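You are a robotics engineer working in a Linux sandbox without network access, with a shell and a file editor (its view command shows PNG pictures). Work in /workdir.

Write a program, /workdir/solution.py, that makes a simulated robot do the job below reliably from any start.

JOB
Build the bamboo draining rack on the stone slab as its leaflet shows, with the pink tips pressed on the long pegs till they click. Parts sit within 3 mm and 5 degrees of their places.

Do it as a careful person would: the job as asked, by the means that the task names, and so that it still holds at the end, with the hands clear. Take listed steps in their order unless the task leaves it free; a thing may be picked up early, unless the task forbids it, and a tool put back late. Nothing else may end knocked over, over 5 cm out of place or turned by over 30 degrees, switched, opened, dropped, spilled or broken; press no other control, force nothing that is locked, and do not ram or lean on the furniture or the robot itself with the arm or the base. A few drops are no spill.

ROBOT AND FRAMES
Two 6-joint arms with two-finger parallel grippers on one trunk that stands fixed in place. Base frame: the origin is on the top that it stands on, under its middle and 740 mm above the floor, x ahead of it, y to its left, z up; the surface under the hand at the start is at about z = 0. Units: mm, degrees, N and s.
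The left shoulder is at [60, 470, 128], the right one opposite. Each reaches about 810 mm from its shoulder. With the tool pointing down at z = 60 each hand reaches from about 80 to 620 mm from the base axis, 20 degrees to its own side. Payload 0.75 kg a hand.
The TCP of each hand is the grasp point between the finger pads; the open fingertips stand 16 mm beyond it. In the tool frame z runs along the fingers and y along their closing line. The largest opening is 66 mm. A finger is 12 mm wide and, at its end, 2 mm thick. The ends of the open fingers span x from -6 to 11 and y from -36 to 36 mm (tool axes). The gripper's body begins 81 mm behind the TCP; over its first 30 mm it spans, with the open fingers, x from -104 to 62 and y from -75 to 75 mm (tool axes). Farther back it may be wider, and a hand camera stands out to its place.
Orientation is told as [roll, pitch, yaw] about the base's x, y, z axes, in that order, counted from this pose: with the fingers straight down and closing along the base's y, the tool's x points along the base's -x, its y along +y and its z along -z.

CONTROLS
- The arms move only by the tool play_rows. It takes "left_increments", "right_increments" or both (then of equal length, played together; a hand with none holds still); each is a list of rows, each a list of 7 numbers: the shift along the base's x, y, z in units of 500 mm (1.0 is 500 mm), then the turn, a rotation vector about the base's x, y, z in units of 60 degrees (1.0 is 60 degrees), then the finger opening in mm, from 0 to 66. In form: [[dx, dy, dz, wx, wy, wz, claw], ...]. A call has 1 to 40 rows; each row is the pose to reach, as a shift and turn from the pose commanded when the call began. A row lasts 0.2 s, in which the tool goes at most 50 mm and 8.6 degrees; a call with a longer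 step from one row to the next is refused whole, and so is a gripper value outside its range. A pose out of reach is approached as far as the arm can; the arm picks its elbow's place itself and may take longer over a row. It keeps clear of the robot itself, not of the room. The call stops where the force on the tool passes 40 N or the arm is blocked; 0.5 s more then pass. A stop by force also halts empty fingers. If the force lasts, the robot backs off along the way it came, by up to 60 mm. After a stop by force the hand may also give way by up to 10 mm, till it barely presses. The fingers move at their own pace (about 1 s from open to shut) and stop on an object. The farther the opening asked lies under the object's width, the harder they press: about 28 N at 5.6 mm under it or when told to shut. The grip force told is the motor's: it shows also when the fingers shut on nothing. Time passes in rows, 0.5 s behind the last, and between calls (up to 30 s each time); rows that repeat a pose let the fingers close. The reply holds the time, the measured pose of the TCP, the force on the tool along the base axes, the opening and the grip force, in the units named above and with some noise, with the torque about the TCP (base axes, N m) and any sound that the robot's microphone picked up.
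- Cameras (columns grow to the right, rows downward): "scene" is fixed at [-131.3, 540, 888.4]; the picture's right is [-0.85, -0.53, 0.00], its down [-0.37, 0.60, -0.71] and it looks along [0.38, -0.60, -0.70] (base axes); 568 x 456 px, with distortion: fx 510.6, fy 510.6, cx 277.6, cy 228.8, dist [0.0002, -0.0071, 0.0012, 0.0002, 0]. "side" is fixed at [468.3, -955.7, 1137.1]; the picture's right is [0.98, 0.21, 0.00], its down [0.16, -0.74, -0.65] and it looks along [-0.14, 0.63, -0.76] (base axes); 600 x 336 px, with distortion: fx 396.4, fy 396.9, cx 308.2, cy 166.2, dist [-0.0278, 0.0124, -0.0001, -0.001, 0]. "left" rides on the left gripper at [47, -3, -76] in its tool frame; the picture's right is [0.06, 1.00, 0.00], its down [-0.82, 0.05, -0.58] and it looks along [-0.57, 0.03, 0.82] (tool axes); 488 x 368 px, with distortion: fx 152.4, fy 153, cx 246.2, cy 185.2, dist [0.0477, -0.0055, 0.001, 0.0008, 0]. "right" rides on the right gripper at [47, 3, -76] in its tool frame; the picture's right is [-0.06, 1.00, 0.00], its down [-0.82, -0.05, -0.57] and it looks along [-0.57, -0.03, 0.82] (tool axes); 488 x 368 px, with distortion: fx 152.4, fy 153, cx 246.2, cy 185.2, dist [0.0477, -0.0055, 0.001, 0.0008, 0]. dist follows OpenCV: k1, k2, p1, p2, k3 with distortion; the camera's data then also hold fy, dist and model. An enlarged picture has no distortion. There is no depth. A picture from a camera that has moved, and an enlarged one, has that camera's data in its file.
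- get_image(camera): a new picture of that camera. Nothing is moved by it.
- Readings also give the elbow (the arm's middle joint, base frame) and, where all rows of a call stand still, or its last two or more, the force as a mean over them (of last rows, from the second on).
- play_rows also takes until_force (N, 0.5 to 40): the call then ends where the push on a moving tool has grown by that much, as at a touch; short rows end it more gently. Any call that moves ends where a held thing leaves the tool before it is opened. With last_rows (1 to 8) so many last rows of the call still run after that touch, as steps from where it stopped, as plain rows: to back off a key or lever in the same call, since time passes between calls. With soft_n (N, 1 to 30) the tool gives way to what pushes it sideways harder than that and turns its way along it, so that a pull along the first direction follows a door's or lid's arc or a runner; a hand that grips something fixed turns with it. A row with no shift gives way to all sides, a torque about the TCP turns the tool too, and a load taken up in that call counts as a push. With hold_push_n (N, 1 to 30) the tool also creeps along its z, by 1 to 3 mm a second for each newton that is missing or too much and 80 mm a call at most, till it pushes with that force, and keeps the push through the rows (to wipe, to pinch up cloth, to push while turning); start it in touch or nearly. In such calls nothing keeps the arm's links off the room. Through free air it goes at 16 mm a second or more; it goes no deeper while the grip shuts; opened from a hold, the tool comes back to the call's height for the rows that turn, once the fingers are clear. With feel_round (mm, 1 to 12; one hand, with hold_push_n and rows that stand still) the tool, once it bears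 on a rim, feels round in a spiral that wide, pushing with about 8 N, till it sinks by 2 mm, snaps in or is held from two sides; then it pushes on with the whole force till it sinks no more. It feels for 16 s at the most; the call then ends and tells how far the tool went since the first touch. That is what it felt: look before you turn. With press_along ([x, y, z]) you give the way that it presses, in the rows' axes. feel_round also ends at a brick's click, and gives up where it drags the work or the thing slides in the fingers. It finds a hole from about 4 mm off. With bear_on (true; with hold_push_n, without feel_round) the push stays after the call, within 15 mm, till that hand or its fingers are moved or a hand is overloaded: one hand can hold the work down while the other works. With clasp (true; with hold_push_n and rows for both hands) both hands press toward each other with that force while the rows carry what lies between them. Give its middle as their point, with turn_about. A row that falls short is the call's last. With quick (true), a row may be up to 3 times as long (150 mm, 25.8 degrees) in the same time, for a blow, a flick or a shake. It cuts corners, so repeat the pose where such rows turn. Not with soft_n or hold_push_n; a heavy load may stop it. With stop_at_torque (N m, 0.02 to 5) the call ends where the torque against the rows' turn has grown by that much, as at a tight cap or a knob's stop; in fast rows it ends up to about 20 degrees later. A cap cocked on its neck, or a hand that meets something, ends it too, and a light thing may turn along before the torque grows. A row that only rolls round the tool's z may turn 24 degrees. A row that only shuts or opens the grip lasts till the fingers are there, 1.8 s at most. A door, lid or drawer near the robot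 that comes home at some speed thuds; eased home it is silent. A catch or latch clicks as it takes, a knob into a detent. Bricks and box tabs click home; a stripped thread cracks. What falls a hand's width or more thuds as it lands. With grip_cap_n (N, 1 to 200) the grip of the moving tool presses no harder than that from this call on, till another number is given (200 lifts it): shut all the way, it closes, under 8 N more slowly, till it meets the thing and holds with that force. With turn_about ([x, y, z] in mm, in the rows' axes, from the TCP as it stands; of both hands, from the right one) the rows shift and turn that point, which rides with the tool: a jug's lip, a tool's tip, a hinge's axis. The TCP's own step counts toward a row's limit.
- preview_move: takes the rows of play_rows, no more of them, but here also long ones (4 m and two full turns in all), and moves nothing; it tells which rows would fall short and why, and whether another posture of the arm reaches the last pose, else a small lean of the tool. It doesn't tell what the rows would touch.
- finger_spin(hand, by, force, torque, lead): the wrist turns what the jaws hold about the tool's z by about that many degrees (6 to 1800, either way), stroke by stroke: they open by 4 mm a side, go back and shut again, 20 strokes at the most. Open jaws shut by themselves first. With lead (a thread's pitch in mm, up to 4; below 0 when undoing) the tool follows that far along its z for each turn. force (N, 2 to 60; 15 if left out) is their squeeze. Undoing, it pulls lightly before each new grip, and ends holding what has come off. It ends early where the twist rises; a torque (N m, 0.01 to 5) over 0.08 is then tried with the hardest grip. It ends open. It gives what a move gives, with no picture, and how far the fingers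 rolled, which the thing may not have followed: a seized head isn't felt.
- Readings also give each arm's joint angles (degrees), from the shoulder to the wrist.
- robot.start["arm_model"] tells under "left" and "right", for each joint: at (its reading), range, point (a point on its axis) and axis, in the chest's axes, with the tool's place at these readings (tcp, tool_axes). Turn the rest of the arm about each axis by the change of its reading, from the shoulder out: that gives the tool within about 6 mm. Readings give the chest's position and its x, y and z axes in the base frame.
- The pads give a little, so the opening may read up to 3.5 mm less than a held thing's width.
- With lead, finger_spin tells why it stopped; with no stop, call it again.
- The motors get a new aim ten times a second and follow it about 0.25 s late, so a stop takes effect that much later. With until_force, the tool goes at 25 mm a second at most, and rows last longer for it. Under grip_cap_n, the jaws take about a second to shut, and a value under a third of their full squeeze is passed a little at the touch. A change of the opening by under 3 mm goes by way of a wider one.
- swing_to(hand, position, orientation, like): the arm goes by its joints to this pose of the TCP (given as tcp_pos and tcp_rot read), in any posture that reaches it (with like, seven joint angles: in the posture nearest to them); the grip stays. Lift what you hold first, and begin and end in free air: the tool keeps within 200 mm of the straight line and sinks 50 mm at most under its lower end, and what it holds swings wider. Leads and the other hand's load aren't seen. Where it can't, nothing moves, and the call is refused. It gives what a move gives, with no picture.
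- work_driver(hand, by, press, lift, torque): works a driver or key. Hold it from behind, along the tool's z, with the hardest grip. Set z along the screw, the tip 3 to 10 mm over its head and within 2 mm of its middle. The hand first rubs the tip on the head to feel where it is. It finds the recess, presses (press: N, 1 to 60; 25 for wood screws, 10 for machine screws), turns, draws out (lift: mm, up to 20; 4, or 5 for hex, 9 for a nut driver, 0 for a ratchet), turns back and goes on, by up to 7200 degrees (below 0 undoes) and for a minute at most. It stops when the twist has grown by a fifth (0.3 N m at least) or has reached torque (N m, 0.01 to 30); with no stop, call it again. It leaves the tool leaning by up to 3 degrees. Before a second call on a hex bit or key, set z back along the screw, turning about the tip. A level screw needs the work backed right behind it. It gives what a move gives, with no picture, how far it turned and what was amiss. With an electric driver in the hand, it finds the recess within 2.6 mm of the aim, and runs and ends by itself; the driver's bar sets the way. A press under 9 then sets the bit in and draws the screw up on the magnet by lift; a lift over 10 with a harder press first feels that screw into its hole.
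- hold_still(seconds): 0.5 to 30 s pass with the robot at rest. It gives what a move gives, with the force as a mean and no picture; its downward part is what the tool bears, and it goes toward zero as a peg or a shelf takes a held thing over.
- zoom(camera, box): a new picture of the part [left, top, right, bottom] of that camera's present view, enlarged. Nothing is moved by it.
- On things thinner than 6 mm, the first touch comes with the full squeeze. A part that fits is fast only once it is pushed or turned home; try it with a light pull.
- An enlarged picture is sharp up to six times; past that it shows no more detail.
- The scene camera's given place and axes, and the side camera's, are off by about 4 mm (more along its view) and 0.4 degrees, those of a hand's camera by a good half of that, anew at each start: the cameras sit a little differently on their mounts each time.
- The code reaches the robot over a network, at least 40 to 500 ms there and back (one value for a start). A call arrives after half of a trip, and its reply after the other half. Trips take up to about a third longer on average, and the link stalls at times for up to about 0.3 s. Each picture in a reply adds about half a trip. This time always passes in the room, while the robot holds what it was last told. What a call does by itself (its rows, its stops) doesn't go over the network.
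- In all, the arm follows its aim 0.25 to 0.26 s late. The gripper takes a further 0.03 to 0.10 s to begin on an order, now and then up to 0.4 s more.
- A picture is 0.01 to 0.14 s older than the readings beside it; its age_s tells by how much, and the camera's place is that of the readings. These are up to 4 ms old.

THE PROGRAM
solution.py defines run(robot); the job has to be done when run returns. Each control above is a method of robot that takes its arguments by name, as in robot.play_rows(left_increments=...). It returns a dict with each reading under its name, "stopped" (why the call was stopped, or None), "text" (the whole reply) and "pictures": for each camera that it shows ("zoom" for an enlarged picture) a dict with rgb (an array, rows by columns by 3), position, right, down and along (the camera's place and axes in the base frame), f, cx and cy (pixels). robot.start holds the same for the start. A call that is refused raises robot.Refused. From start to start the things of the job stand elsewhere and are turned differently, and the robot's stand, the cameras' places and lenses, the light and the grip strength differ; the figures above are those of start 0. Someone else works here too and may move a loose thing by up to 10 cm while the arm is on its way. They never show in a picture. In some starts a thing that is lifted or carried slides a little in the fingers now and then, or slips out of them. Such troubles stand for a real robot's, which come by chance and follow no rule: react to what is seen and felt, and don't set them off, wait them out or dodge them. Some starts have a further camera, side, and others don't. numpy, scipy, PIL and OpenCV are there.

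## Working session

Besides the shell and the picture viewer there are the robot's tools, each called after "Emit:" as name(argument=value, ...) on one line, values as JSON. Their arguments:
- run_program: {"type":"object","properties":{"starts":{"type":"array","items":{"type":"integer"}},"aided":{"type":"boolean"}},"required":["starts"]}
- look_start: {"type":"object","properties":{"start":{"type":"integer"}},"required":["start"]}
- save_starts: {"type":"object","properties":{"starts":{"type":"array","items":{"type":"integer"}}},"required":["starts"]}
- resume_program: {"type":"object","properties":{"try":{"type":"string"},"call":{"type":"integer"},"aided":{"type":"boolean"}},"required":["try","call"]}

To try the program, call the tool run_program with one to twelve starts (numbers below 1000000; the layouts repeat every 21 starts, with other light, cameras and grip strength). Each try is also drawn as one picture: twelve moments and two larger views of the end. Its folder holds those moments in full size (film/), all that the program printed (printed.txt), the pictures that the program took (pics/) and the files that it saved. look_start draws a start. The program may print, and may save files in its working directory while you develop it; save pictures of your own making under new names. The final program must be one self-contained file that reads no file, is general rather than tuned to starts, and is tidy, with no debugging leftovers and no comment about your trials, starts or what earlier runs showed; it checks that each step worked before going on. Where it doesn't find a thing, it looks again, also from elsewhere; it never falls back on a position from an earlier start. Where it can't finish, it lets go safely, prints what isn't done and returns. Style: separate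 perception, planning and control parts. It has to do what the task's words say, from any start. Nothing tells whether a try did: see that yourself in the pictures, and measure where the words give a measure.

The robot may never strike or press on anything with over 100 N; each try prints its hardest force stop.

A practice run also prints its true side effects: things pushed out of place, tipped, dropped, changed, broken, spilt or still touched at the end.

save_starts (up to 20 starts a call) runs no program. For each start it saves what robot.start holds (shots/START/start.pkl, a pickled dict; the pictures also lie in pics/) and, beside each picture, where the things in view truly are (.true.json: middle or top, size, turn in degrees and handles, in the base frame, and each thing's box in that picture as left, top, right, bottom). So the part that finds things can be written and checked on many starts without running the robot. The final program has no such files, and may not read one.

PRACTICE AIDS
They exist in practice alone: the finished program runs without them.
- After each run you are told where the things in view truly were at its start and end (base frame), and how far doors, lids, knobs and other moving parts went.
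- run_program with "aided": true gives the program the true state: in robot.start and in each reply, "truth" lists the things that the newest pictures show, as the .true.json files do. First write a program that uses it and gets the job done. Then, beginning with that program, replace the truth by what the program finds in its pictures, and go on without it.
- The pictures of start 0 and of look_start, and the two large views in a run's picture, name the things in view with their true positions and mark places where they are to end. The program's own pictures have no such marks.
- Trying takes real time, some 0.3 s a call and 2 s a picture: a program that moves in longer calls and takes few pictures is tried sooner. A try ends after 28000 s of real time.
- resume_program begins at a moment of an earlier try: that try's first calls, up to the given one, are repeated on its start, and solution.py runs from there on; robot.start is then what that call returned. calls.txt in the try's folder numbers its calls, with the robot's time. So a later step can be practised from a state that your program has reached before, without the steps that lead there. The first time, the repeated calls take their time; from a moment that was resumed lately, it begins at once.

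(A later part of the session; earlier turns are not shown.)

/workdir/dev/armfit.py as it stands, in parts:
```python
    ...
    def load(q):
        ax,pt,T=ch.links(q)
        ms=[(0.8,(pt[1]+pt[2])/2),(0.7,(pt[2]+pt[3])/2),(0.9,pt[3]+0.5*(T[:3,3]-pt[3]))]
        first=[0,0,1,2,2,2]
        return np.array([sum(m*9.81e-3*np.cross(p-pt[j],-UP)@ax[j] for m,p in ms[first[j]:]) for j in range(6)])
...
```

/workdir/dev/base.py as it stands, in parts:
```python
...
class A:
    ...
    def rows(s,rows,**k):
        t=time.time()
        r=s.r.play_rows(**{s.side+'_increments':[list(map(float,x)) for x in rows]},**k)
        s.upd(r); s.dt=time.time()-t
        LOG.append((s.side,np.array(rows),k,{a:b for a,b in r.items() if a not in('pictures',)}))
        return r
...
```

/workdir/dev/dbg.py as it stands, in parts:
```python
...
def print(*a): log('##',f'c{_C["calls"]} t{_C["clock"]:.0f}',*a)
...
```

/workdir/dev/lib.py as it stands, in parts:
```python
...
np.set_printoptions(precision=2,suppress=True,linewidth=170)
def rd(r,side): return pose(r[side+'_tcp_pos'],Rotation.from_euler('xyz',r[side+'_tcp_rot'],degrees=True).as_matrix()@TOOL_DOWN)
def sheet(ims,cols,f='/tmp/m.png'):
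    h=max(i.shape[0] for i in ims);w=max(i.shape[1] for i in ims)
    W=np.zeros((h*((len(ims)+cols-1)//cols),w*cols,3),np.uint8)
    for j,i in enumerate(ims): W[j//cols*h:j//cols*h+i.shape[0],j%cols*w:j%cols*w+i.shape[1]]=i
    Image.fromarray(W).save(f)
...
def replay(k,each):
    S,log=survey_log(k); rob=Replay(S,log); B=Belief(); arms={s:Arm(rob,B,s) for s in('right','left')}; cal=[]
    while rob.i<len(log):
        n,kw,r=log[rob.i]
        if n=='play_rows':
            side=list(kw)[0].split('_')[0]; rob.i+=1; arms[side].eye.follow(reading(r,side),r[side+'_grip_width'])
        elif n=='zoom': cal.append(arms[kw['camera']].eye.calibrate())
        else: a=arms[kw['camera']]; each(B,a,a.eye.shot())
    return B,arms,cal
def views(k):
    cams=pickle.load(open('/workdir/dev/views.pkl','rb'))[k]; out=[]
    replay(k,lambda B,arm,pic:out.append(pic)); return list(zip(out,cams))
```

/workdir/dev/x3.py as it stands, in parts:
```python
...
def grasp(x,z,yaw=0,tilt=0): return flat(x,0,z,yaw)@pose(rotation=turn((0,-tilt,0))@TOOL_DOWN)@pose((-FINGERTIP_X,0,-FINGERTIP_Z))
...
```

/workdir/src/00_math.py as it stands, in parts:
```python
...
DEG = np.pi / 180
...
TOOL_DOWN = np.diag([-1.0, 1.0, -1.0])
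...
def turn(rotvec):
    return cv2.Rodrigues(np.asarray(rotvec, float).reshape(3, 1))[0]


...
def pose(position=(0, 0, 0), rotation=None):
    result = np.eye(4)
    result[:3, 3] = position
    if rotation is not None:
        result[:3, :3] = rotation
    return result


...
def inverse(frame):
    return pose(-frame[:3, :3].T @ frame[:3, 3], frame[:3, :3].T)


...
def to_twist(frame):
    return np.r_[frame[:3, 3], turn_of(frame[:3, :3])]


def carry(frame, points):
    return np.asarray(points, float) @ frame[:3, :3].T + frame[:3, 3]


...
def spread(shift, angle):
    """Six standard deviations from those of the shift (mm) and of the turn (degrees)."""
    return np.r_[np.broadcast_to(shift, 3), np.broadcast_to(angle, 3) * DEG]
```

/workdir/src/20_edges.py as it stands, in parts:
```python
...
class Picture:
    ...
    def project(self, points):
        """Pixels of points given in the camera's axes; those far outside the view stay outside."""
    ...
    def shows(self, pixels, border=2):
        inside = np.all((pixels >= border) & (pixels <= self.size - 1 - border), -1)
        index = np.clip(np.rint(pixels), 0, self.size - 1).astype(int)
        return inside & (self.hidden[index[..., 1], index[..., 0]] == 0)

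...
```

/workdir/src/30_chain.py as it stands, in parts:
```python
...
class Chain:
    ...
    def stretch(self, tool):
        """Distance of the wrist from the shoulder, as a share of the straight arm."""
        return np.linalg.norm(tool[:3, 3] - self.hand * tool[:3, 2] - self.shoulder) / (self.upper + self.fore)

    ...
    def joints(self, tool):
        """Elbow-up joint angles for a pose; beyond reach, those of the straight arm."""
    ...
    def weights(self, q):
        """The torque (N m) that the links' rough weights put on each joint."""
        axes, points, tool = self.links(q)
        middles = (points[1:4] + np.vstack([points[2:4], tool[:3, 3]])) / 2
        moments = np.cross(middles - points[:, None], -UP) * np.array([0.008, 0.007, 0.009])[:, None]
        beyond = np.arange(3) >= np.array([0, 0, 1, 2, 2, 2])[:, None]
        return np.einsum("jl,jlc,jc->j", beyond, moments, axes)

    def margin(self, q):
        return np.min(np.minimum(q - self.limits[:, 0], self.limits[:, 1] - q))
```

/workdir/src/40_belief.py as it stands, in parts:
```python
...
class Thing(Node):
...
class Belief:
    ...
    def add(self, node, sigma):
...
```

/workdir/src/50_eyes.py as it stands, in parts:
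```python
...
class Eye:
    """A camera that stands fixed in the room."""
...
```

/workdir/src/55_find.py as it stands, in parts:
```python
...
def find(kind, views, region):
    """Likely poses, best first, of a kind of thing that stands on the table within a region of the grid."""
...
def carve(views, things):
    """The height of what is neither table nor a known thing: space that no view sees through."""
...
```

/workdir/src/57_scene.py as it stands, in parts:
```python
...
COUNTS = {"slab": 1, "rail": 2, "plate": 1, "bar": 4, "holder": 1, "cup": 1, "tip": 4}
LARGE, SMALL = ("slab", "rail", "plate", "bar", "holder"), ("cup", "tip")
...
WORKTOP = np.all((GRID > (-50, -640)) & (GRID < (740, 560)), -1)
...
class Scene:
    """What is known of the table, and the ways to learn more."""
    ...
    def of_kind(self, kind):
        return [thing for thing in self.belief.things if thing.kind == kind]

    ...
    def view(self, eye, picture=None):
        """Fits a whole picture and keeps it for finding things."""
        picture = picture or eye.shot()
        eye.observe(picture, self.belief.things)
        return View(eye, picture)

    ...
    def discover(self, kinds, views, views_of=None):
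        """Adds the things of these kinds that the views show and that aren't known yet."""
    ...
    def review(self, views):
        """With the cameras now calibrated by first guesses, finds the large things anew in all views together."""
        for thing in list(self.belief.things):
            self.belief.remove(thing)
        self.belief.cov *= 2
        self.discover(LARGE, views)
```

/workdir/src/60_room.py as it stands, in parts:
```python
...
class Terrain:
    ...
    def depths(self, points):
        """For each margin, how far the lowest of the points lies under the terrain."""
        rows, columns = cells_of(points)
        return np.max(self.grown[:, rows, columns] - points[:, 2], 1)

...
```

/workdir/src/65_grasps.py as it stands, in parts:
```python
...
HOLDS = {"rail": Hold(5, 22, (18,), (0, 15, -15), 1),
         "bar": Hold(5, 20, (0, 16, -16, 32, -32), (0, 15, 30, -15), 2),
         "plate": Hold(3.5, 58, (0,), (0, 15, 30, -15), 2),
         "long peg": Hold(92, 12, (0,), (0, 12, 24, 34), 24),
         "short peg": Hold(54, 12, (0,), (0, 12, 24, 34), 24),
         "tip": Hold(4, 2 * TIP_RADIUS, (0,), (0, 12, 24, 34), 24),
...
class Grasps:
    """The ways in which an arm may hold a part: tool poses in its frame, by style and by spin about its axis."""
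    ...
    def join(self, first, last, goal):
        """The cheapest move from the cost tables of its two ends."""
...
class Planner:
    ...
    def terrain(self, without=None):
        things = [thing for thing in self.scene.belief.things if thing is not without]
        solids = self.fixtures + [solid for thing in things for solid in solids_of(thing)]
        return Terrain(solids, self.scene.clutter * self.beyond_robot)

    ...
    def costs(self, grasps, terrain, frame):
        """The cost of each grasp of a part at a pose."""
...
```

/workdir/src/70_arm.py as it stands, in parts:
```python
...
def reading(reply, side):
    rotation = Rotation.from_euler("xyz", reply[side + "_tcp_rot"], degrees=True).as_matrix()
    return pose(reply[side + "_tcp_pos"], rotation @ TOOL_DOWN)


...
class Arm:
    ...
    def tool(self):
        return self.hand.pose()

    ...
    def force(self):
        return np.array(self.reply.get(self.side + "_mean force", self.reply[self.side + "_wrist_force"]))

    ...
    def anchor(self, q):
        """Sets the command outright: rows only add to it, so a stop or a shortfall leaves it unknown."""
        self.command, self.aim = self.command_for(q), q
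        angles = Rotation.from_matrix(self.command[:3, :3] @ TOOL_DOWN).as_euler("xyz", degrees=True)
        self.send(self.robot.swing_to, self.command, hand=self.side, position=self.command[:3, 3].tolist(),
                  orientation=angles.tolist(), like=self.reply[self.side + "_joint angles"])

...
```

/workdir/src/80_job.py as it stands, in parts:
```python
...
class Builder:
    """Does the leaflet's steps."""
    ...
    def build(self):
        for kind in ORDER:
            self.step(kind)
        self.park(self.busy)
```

```bash
cd /workdir; cat dev/det.py | cut -c1-200
```

```text
exec(open('/workdir/dev/lib.py').read())
VERB='-v' in sys.argv
_m=Scene.merit
def merit(self,root,frame,views):
    r=_m(self,root,frame,views)
    if VERB: print('   ',len(Vs),root.kind,frame[:2,3],int(yaw_of(frame)/DEG),r)
    M.append((root.kind,frame[:2,3].copy(),r[0],r[1])); return r
Scene.merit=merit
ims=[]; PK=[]; _pk=peaks
def peaks(scores,*a,**k):
    r=_pk(scores,*a,**k); PK.append(scores[r]); return r
for k in [int(a) for a in sys.argv[1:] if a[0]!='-']:
    Vs=[]; st={}; M=[]; t0=time.time()
    def each(B,arm,pic):
        sc=st.setdefault('s',Scene(B)); v=sc.view(arm.eye,pic); Vs.append(v); sc.discover(LARGE,[v])
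    B,arms,cal=replay(k,each); sc=st['s']; t1=time.time(); miss1=sc.missing(LARGE)
    M.clear(); sc.review(Vs); good={}
    for kind in SMALL:
        fr=find(kind,Vs,WORKTOP); good[kind]=[f'{f[0,3]:.0f},{f[1,3]:.0f}:{s:.2f}' for f,s in zip(fr,PK[-1])]
        for f in fr[:COUNTS[kind]]: B.add(Thing(kind,f),spread([2,2,.01],.01))
    t2=time.time()
    eyes=[Eye(arms['right'].robot,B,n) for n in ('scene','side') if n in arms['right'].robot.start['pictures']]
    fixed=[sc.view(e,e.wide) for e in eyes]
    H=carve(Vs+fixed,B.things); t3=time.time()
    errs=[]
    for kind,F in truth(k):
        c=sc.of_kind(kind)
        if not c: errs.append((kind,999,0)); continue
        t=min(c,key=lambda t:np.linalg.norm(t.pose()[:2,3]-F[:2,3])); dy=wrap(yaw_of(t.pose())-yaw_of(F))
        if kind in('slab','bar','plate'): dy=wrap(2*dy)/2
        errs.append((kind,np.linalg.norm(t.pose()[:2,3]-F[:2,3]),0 if 'peg' in kind else abs(dy)/DEG))
    acc=lambda kind,p:any(np.linalg.norm(t.pose()[:2,3]-p)<25 for t in sc.of_kind(kind))
    fals={}; low=min(max([m for k2,p,m,_ in M if k2==t.kind and np.linalg.norm(t.pose()[:2,3]-p)<25] or [0]) for t in B.things if t.kind in LARGE)
    for kind,p,m,_ in M:
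        if not acc(kind,p): fals[kind]=max(fals.get(kind,0),round(m,2))
    print(k,'late',miss1,'missing',sc.missing(COUNTS),'err %.1f %.1f'%(max(e[1] for e in errs),max(e[2] for e in errs)),[e[0] for e in errs if e[1]>12 or e[2]>5],'low %.2f'%low,'false',{a:float(b) for
    rgb=np.dstack([fused(Vs,lambda v:v.picture.rgb[...,c],10) for c in range(3)]); im=np.nan_to_num(rgb).astype(np.uint8).copy()
    h=cv2.applyColorMap(np.clip(H,0,255).astype(np.uint8),cv2.COLORMAP_JET)[...,::-1]; im[H>0]=(0.4*im+0.6*h)[H>0]
    for t in B.things:
        for s in solids_of(t): cv2.polylines(im,[cv2.convexHull(np.rint((s[:,1::-1]-CORNER[::-1])/CELL).astype(np.int32))],True,(255,255,255) if t.kind!='tip' else (255,0,255),1)
    im=im[50:340,30:440][::-1,::-1].copy(); cv2.putText(im,str(k),(5,20),0,.7,(255,255,0)); ims.append(im)
sheet(ims,4 if len(ims)>6 else 3 if len(ims)>2 else 2,'/tmp/m.png' if '-b' not in sys.argv else '/tmp/m2.png')
```

```bash
cd /workdir; mkdir -p dev/cache; cat > dev/dry.py <<'E'
exec(open('/workdir/dev/lib.py').read())
def layout(k):
    f=f'/workdir/dev/cache/{k}.pkl'
    if not os.path.exists(f):
        Vs=[]; st={}
        def each(B,arm,pic):
            sc=st.setdefault('s',Scene(B)); v=sc.view(arm.eye,pic); Vs.append(v); sc.discover(LARGE,[v])
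        B,arms,cal=replay(k,each); sc=st['s']; sc.review(Vs)
        for kind in SMALL:
            for fr in find(kind,Vs,WORKTOP)[:COUNTS[kind]]: B.add(Thing(kind,fr),spread([2,2,.01],.01))
        eyes=[Eye(arms['right'].robot,B,n) for n in ('scene','side') if n in arms['right'].robot.start['pictures']]
        H=carve(Vs+[sc.view(e,e.wide) for e in eyes],B.things)
        pickle.dump(([(t.kind,t.value,B.things.index(t.parent) if t.parent else None) for t in B.things],H),open(f,'wb'))
    return pickle.load(open(f,'rb'))
class Fake:
    class Refused(Exception): pass
    def __init__(s,k):
        s.start=pickle.load(open(f'/workdir/shots/{k}/start.pkl','rb')); s.cmd={a:reading(s.start,a) for a in('left','right')}; s.w={'left':66,'right':66}; s.rows=0; s.calls=0; s.worst=[]
    def reply(s):
        r={'stopped':None,'text':''}; s.calls+=1
        for a in s.b.arms:
            q=a.chain.joints(s.cmd[a.side]); T=a.chain.tool(q+0.14*DEG*a.chain.weights(q))
            r.update({a.side+'_tcp_pos':T[:3,3],a.side+'_tcp_rot':Rotation.from_matrix(T[:3,:3]@TOOL_DOWN).as_euler('xyz',degrees=True),a.side+'_grip_width':s.w[a.side],a.side+'_joint angles':[0]*7,a.side+'_wrist_force':[0,0,0]})
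            if a.held and a.held.kind=='tip': r['text']='snap'
        return r
    def play_rows(s,**k):
        (n,rows),=k.items(); side=n.split('_')[0]; c=s.cmd[side]; last=c; arm=[a for a in s.b.arms if a.side==side][0]; assert len(rows)<=40
        for r in rows:
            T=pose(c[:3,3]+np.array(r[:3])*500,turn(np.array(r[3:6])*60*DEG)@c[:3,:3]); d=to_twist(inverse(last)@T); last=T
            if np.linalg.norm(d[:3])>50 or np.linalg.norm(d[3:])>8.6*DEG: raise s.Refused(str(d))
            q=arm.chain.joints(T)
            if arm.chain.stretch(T)>.99 or arm.chain.margin(q)<0 or abs(q[4])<8*DEG: s.worst.append(f'{s.tag}:s{arm.chain.stretch(T):.3f} m{arm.chain.margin(q)/DEG:.0f} w{q[4]/DEG:.0f}')
        s.cmd[side]=T; s.rows+=len(rows); s.w[side]=rows[-1][6] or s.width-1; return s.reply()
    def swing_to(s,hand,position,orientation,like): s.cmd[hand]=reading({'a_tcp_pos':position,'a_tcp_rot':orientation},'a'); return s.reply()
    def preview_move(s,**k): assert len(list(k.values())[0])<=40; return {}
Scene.look=lambda s,eye,points=None:{t:.9 for t in s.belief.things}
_pick,_place,_route=Builder.pick,Builder.place,route
def pick(b,m): r.width=HOLDS[m.thing.kind].width; r.tag=m.thing.kind; _pick(b,m)
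def place(b,m):
    out.append(f'{m.thing.kind[0] if m.thing.kind!=place.k else ""}{":" if m.thing.kind!=place.k else ""}{m.arm.side[0]}{"~"*(m.seat.base is None)}{m.cost:.0f}t{np.arccos(-m.grasp[2,2])/DEG:.0f}'); place.k=m.thing.kind; _place(b,m)
def route(arm,terrain,points,goal):
    ts=_route(arm,terrain,points,goal); d=[terrain.depths(carry(t,points))[0] for t in ts]; top=max(t[2,3] for t in ts)
    bad=[x for x,t in zip(d,ts) if x>-3 and min(np.linalg.norm(t[:2,3]-e[:2,3]) for e in (ts[0],goal))>3]
    if bad: r.worst.append(f'{r.tag}:hit{max(bad):.0f}')
    return ts
Builder.pick,Builder.place=pick,place
for k in map(int,sys.argv[1:]):
    r=Fake(k); b=r.b=Builder(r); B=b.belief; things,b.scene.clutter=layout(k); out=[]; place.k=None; t0=time.time()
    for kind,v,p in things: B.add(Thing(kind,v,None if p is None else B.things[p]),spread(1,1))
    b.build()
    print(k,' '.join(out),f'{time.time()-t0:.0f}s rows{r.rows} calls{r.calls}',r.worst[:4])
E
(python3 dev/dry.py 0 1 2 3 4 5 6 7 8 9 > /tmp/a.txt 2>&1 & python3 dev/dry.py 10 11 12 13 14 15 16 17 18 19 > /tmp/b.txt 2>&1; wait); cat /tmp/a.txt /tmp/b.txt | cut -c1-330
```

```text
0 r:r1t0 r3t0 b:r0t0 r3t30 l4t15 l1t0 p:l~1t0 r0t0 l:r0t12 r0t0 r0t0 r0t0 t:r2t12 r2t12 r1t12 r24t24 s:r1t12 r1t12 r0t0 r1t12 c:r0t12 35s rows3034 calls322 []
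1 r:r2t0 r2t0 b:r0t0 r7t30 l3t15 l1t0 p:l~0t0 r0t0 l:r0t12 r0t0 r0t0 r0t0 t:r1t12 r2t0 r3t12 r4t0 s:r1t12 r1t12 r0t0 r0t0 c:r0t0 22s rows2832 calls318 []
2 r:r2t0 r2t0 b:r2t30 l2t0 l4t0 r6t30 p:l~2t0 r0t0 l:r0t12 r0t0 r0t0 r0t0 t:r2t12 r2t0 r1t0 r4t0 s:r0t12 r0t12 r0t0 r0t0 c:r0t0 18s rows2956 calls323 []
3 r:r2t15 r2t0 b:r0t0 r2t15 l5t30 r3t15 p:l~0t0 r0t0 l:r0t0 r0t0 r0t0 r0t0 t:r1t0 r2t12 r70t34 l~155t34 r1t0 s:r0t12 r0t12 r0t0 r0t0 c:r0t12 31s rows3231 calls340 ['tip:hit99', 'tip:hit100']
4 r:r2t0 r1t0 b:r1t15 r5t30 l3t15 l1t0 p:l~1t0 r0t0 l:r1t12 r0t12 r0t12 r0t0 t:r2t24 r2t12 r14t12 l150t34 s:r1t12 r1t12 r0t0 r1t12 c:r0t0 33s rows2885 calls321 ['tip:hit99', 'tip:hit100']
5 r:r1t0 r1t0 b:r2t30 r3t30 l3t15 l1t0 p:l~1t15 r0t0 l:r1t12 r0t12 r0t12 r0t0 t:r2t12 r2t12 r2t0 r49t24 s:r1t12 r0t12 r0t0 r0t0 c:r0t12 21s rows2837 calls318 []
6 r:r1t0 r2t0 b:r0t0 l9t30 l3t15 l1t0 p:l~1t15 r0t0 l:r1t12 r0t12 r0t12 r0t0 t:r2t24 r2t12 r1t12 l146t34 s:r1t12 r0t12 r0t0 r0t0 c:r1t12 21s rows2822 calls323 ['tip:hit99', 'tip:hit100']
7 r:r1t0 r2t0 b:r0t0 r2t15 l3t15 l1t0 p:l~0t0 r0t0 l:r1t12 r0t12 r0t12 r0t0 t:r2t24 r2t12 r1t0 r2t0 s:r0t12 r0t12 r0t0 r0t0 c:r0t0 18s rows2794 calls317 []
8 r:r1t0 r2t0 b:r5t30 l8t30 l2t0 l1t0 p:l~27t30 r1t15 l:r0t12 r0t12 r0t0 r0t0 t:r2t12 r2t12 r3t12 r6t34 s:r1t12 r1t12 r1t0 r0t0 c:r0t0 23s rows2985 calls322 []
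9 r:r1t0 r1t15 b:r2t30 l2t0 l1t0 l1t0 p:l~1t0 r0t0 l:r0t12 r0t0 r1t0 r0t0 t:r2t0 r2t12 r2t0 r28t34 s:r1t12 r1t12 r0t0 r1t12 c:r0t0 26s rows2974 calls321 []
10 r:r1t0 r2t0 b:r0t0 r3t15 l3t15 l1t0 p:l~1t0 r0t0 l:r1t12 r0t12 r0t12 r0t0 t:r2t24 r4t0 r10t0 r27t24 s:r1t12 r0t12 r0t0 r0t0 c:r0t0 45s rows2938 calls322 []
11 r:r6t0 r1t0 b:r0t0 r6t30 l3t15 l1t0 p:l~1t0 r0t0 l:r1t12 r0t12 r0t12 r0t0 t:r2t24 r2t12 r14t0 r71t34 s:r1t12 r1t12 r0t0 r1t12 c:r0t0 27s rows2981 calls323 []
12 r:r3t0 r1t0 b:r0t0 r3t30 l3t15 l1t0 p:l~1t0 r0t0 l:r1t12 r0t12 r0t0 r0t0 t:r2t24 r2t12 r3t0 r5t34 s:r0t12 r0t12 r0t0 r0t0 c:r0t0 20s rows2892 calls319 []
setback: the long peg doesn't sit right
13 r:r1t0 r2t0 b:r4t30 l8t30 l3t15 l1t0 p:l~1t15 r0t0 l:r1t24 r0t12 r0t12 r0t0 l1t12 t:l2t24 r3t12 r3t0 r2t0 s:r1t12 r1t12 r0t0 r1t12 c:r0t0 23s rows3115 calls342 []
14 r:r2t0 r2t0 b:r0t0 r4t30 l4t15 l1t0 p:l~1t15 r0t0 l:r1t12 r0t12 r0t12 r0t0 t:r2t12 r2t24 r2t0 r9t34 s:r1t12 r0t12 r0t12 r0t0 c:r0t0 22s rows2894 calls318 []
15 r:r3t0 r1t0 b:r0t0 r2t0 l3t15 l1t0 p:l~1t0 r0t0 l:r1t12 r0t12 r0t12 r0t0 t:r2t12 r1t12 r3t24 r71t34 s:r0t12 r0t12 r0t0 r0t0 c:r0t0 22s rows2978 calls322 []
16 r:r1t0 r1t0 b:r0t0 r6t30 l3t15 l1t0 p:l~0t0 r0t0 l:r1t12 r0t12 r0t12 r0t0 t:r3t12 r3t0 r3t0 r5t34 s:r1t12 r0t12 r0t0 r0t0 c:r0t0 18s rows3023 calls324 []
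17 r:r1t0 r2t15 b:r0t0 r4t30 l3t15 l1t0 p:l~1t15 r0t0 l:r1t12 r0t12 r0t12 r0t0 t:r2t24 r2t12 r6t24 r10t34 s:r1t12 r0t12 r0t0 r0t0 c:r0t0 21s rows2833 calls318 []
18 r:r1t0 r1t0 b:r0t0 r3t30 l3t15 l1t0 p:l~2t15 r1t0 l:r0t12 r0t0 r0t0 r0t0 t:r2t12 r2t0 r2t0 l129t34 s:r0t12 r0t12 r0t0 r0t0 c:r0t0 28s rows2801 calls321 ['tip:hit59', 'tip:hit60']
19 r:r1t0 r2t15 b:r2t30 r6t30 l3t15 r~9t15 l1t0 p:l~1t0 r0t0 l:r0t12 r0t0 r0t0 r0t0 t:r2t24 r2t0 r4t24 r4t0 s:r0t12 r0t12 r0t0 r0t0 c:r0t0 22s rows3060 calls336 []
```

```bash
cd /workdir; cat > /tmp/s.py <<'E'
src=open('/workdir/dev/dry.py').read().split('for k in map')[0]; exec(src)
ims=[]
for k in map(int,sys.argv[1:]):
    r=Fake(k); b=r.b=Builder(r); B=b.belief; things,b.scene.clutter=layout(k)
    for kind,v,p in things: B.add(Thing(kind,v,None if p is None else B.things[p]),spread(1,1))
    o=[]
    for t in b.scene.of_kind('tip'):
        te=b.planner.terrain(t); best=[]
        for a in b.arms:
            g=Grasps(a,t); c=b.planner.costs(g,te,t.pose()); i=np.unravel_index(c.argmin(),c.shape); best.append((c.min(),a.side[0],HOLDS['tip'].tilts[i[0]],int(i[1]*15)))
        c=min(best)
        if c[0]>5:
            p=t.pose()[:3,3]; o.append(f'({p[0]:.0f},{p[1]:.0f}) rad{np.hypot(p[0]-60,p[1]+470):.0f} {c[1]}{c[0]:.0f} t{c[2]} y{c[3]}')
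            vs=views(k); bestv=None
            for pic,cam in vs:
                seen=carry(inverse(cam),p+[0,0,9]); px=pic.project(seen)
                if seen[2]>0 and pic.shows(px[None],12)[0] and (bestv is None or np.linalg.norm(seen)<bestv[0]): bestv=(np.linalg.norm(seen),pic,px)
            if bestv:
                _,pic,px=bestv; im=cv2.getRectSubPix(pic.rgb,(120,100),tuple(map(float,px))); im=cv2.resize(im,None,fx=2.6,fy=2.6,interpolation=cv2.INTER_CUBIC); cv2.circle(im,(156,130),24,(0,255,0),1); cv2.putText(im,f'{k} {o[-1][:11]}',(3,15),0,.5,(255,255,0)); ims.append(im)
    print(k,o)
sheet(ims,5)
E
python3 /tmp/s.py 0 3 4 5 6 9 10 11 14 15 17 18
```

```text
0 ['(319,-500) rad261 r22 t24 y195']
3 ['(178,-443) rad121 r67 t34 y240', '(735,558) rad1230 l152 t34 y0']
4 ['(321,-468) rad261 r12 t12 y315', '(732,558) rad1228 l147 t34 y0']
5 ['(203,-450) rad145 r69 t24 y225']
6 ['(729,558) rad1227 l142 t34 y0']
9 ['(186,-434) rad131 r25 t34 y135']
10 ['(202,-501) rad145 r24 t24 y225', '(529,-386) rad477 r8 t34 y120']
11 ['(78,-355) rad117 r72 t34 y300', '(365,-395) rad314 r13 t0 y0']
14 ['(591,-375) rad539 r6 t34 y90']
15 ['(72,-354) rad116 r68 t34 y225']
17 ['(318,-497) rad260 r7 t34 y210']
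18 ['(717,558) rad1220 l126 t34 y15']
```

View /tmp/m.png

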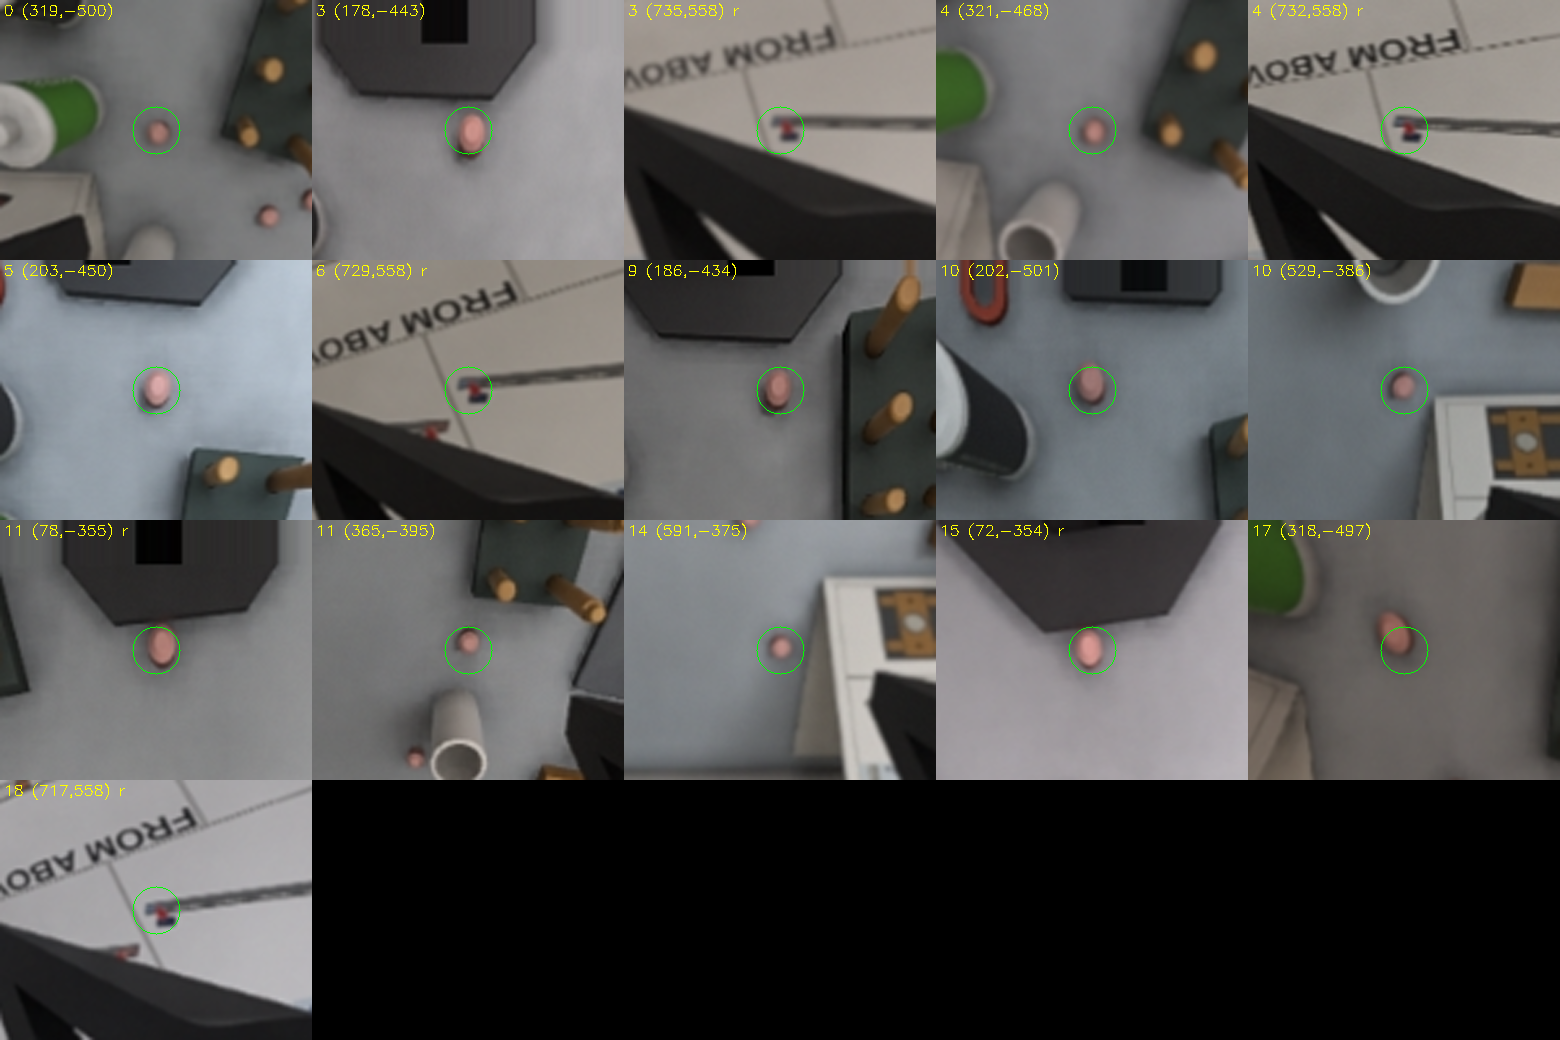

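```bash
cd /workdir; ls; wc -l src/* dev/*.py
```

```text
__pycache__
dev
pics
runs
shots
solution.py
src
start0
    92 src/00_math.py
   236 src/10_shapes.py
   168 src/20_edges.py
    72 src/30_chain.py
   248 src/40_belief.py
   159 src/50_eyes.py
   253 src/55_find.py
   127 src/57_scene.py
    42 src/58_seats.py
    73 src/60_room.py
   190 src/65_grasps.py
   167 src/70_arm.py
   299 src/80_job.py
    33 dev/armfit.py
    44 dev/base.py
    29 dev/cal.py
    15 dev/calib_views.py
   118 dev/dbg.py
    42 dev/det.py
    51 dev/dry.py
    21 dev/e1.py
    19 dev/e2.py
    26 dev/e3.py
    10 dev/e4.py
    28 dev/errs.py
    59 dev/fing.py
    61 dev/geo.py
    60 dev/geofit.py
    69 dev/lib.py
    15 dev/mont.py
     8 dev/ov.py
    47 dev/pshapes.py
    25 dev/rect.py
     7 dev/sett.py
    18 dev/stiff.py
     2 dev/sub.py
    33 dev/x1.py
    19 dev/x2.py
    62 dev/x3.py
    20 dev/x4.py
    21 dev/x5.py
    10 dev/x6.py
    23 dev/x7.py
    21 dev/x8.py
  3142 total
```

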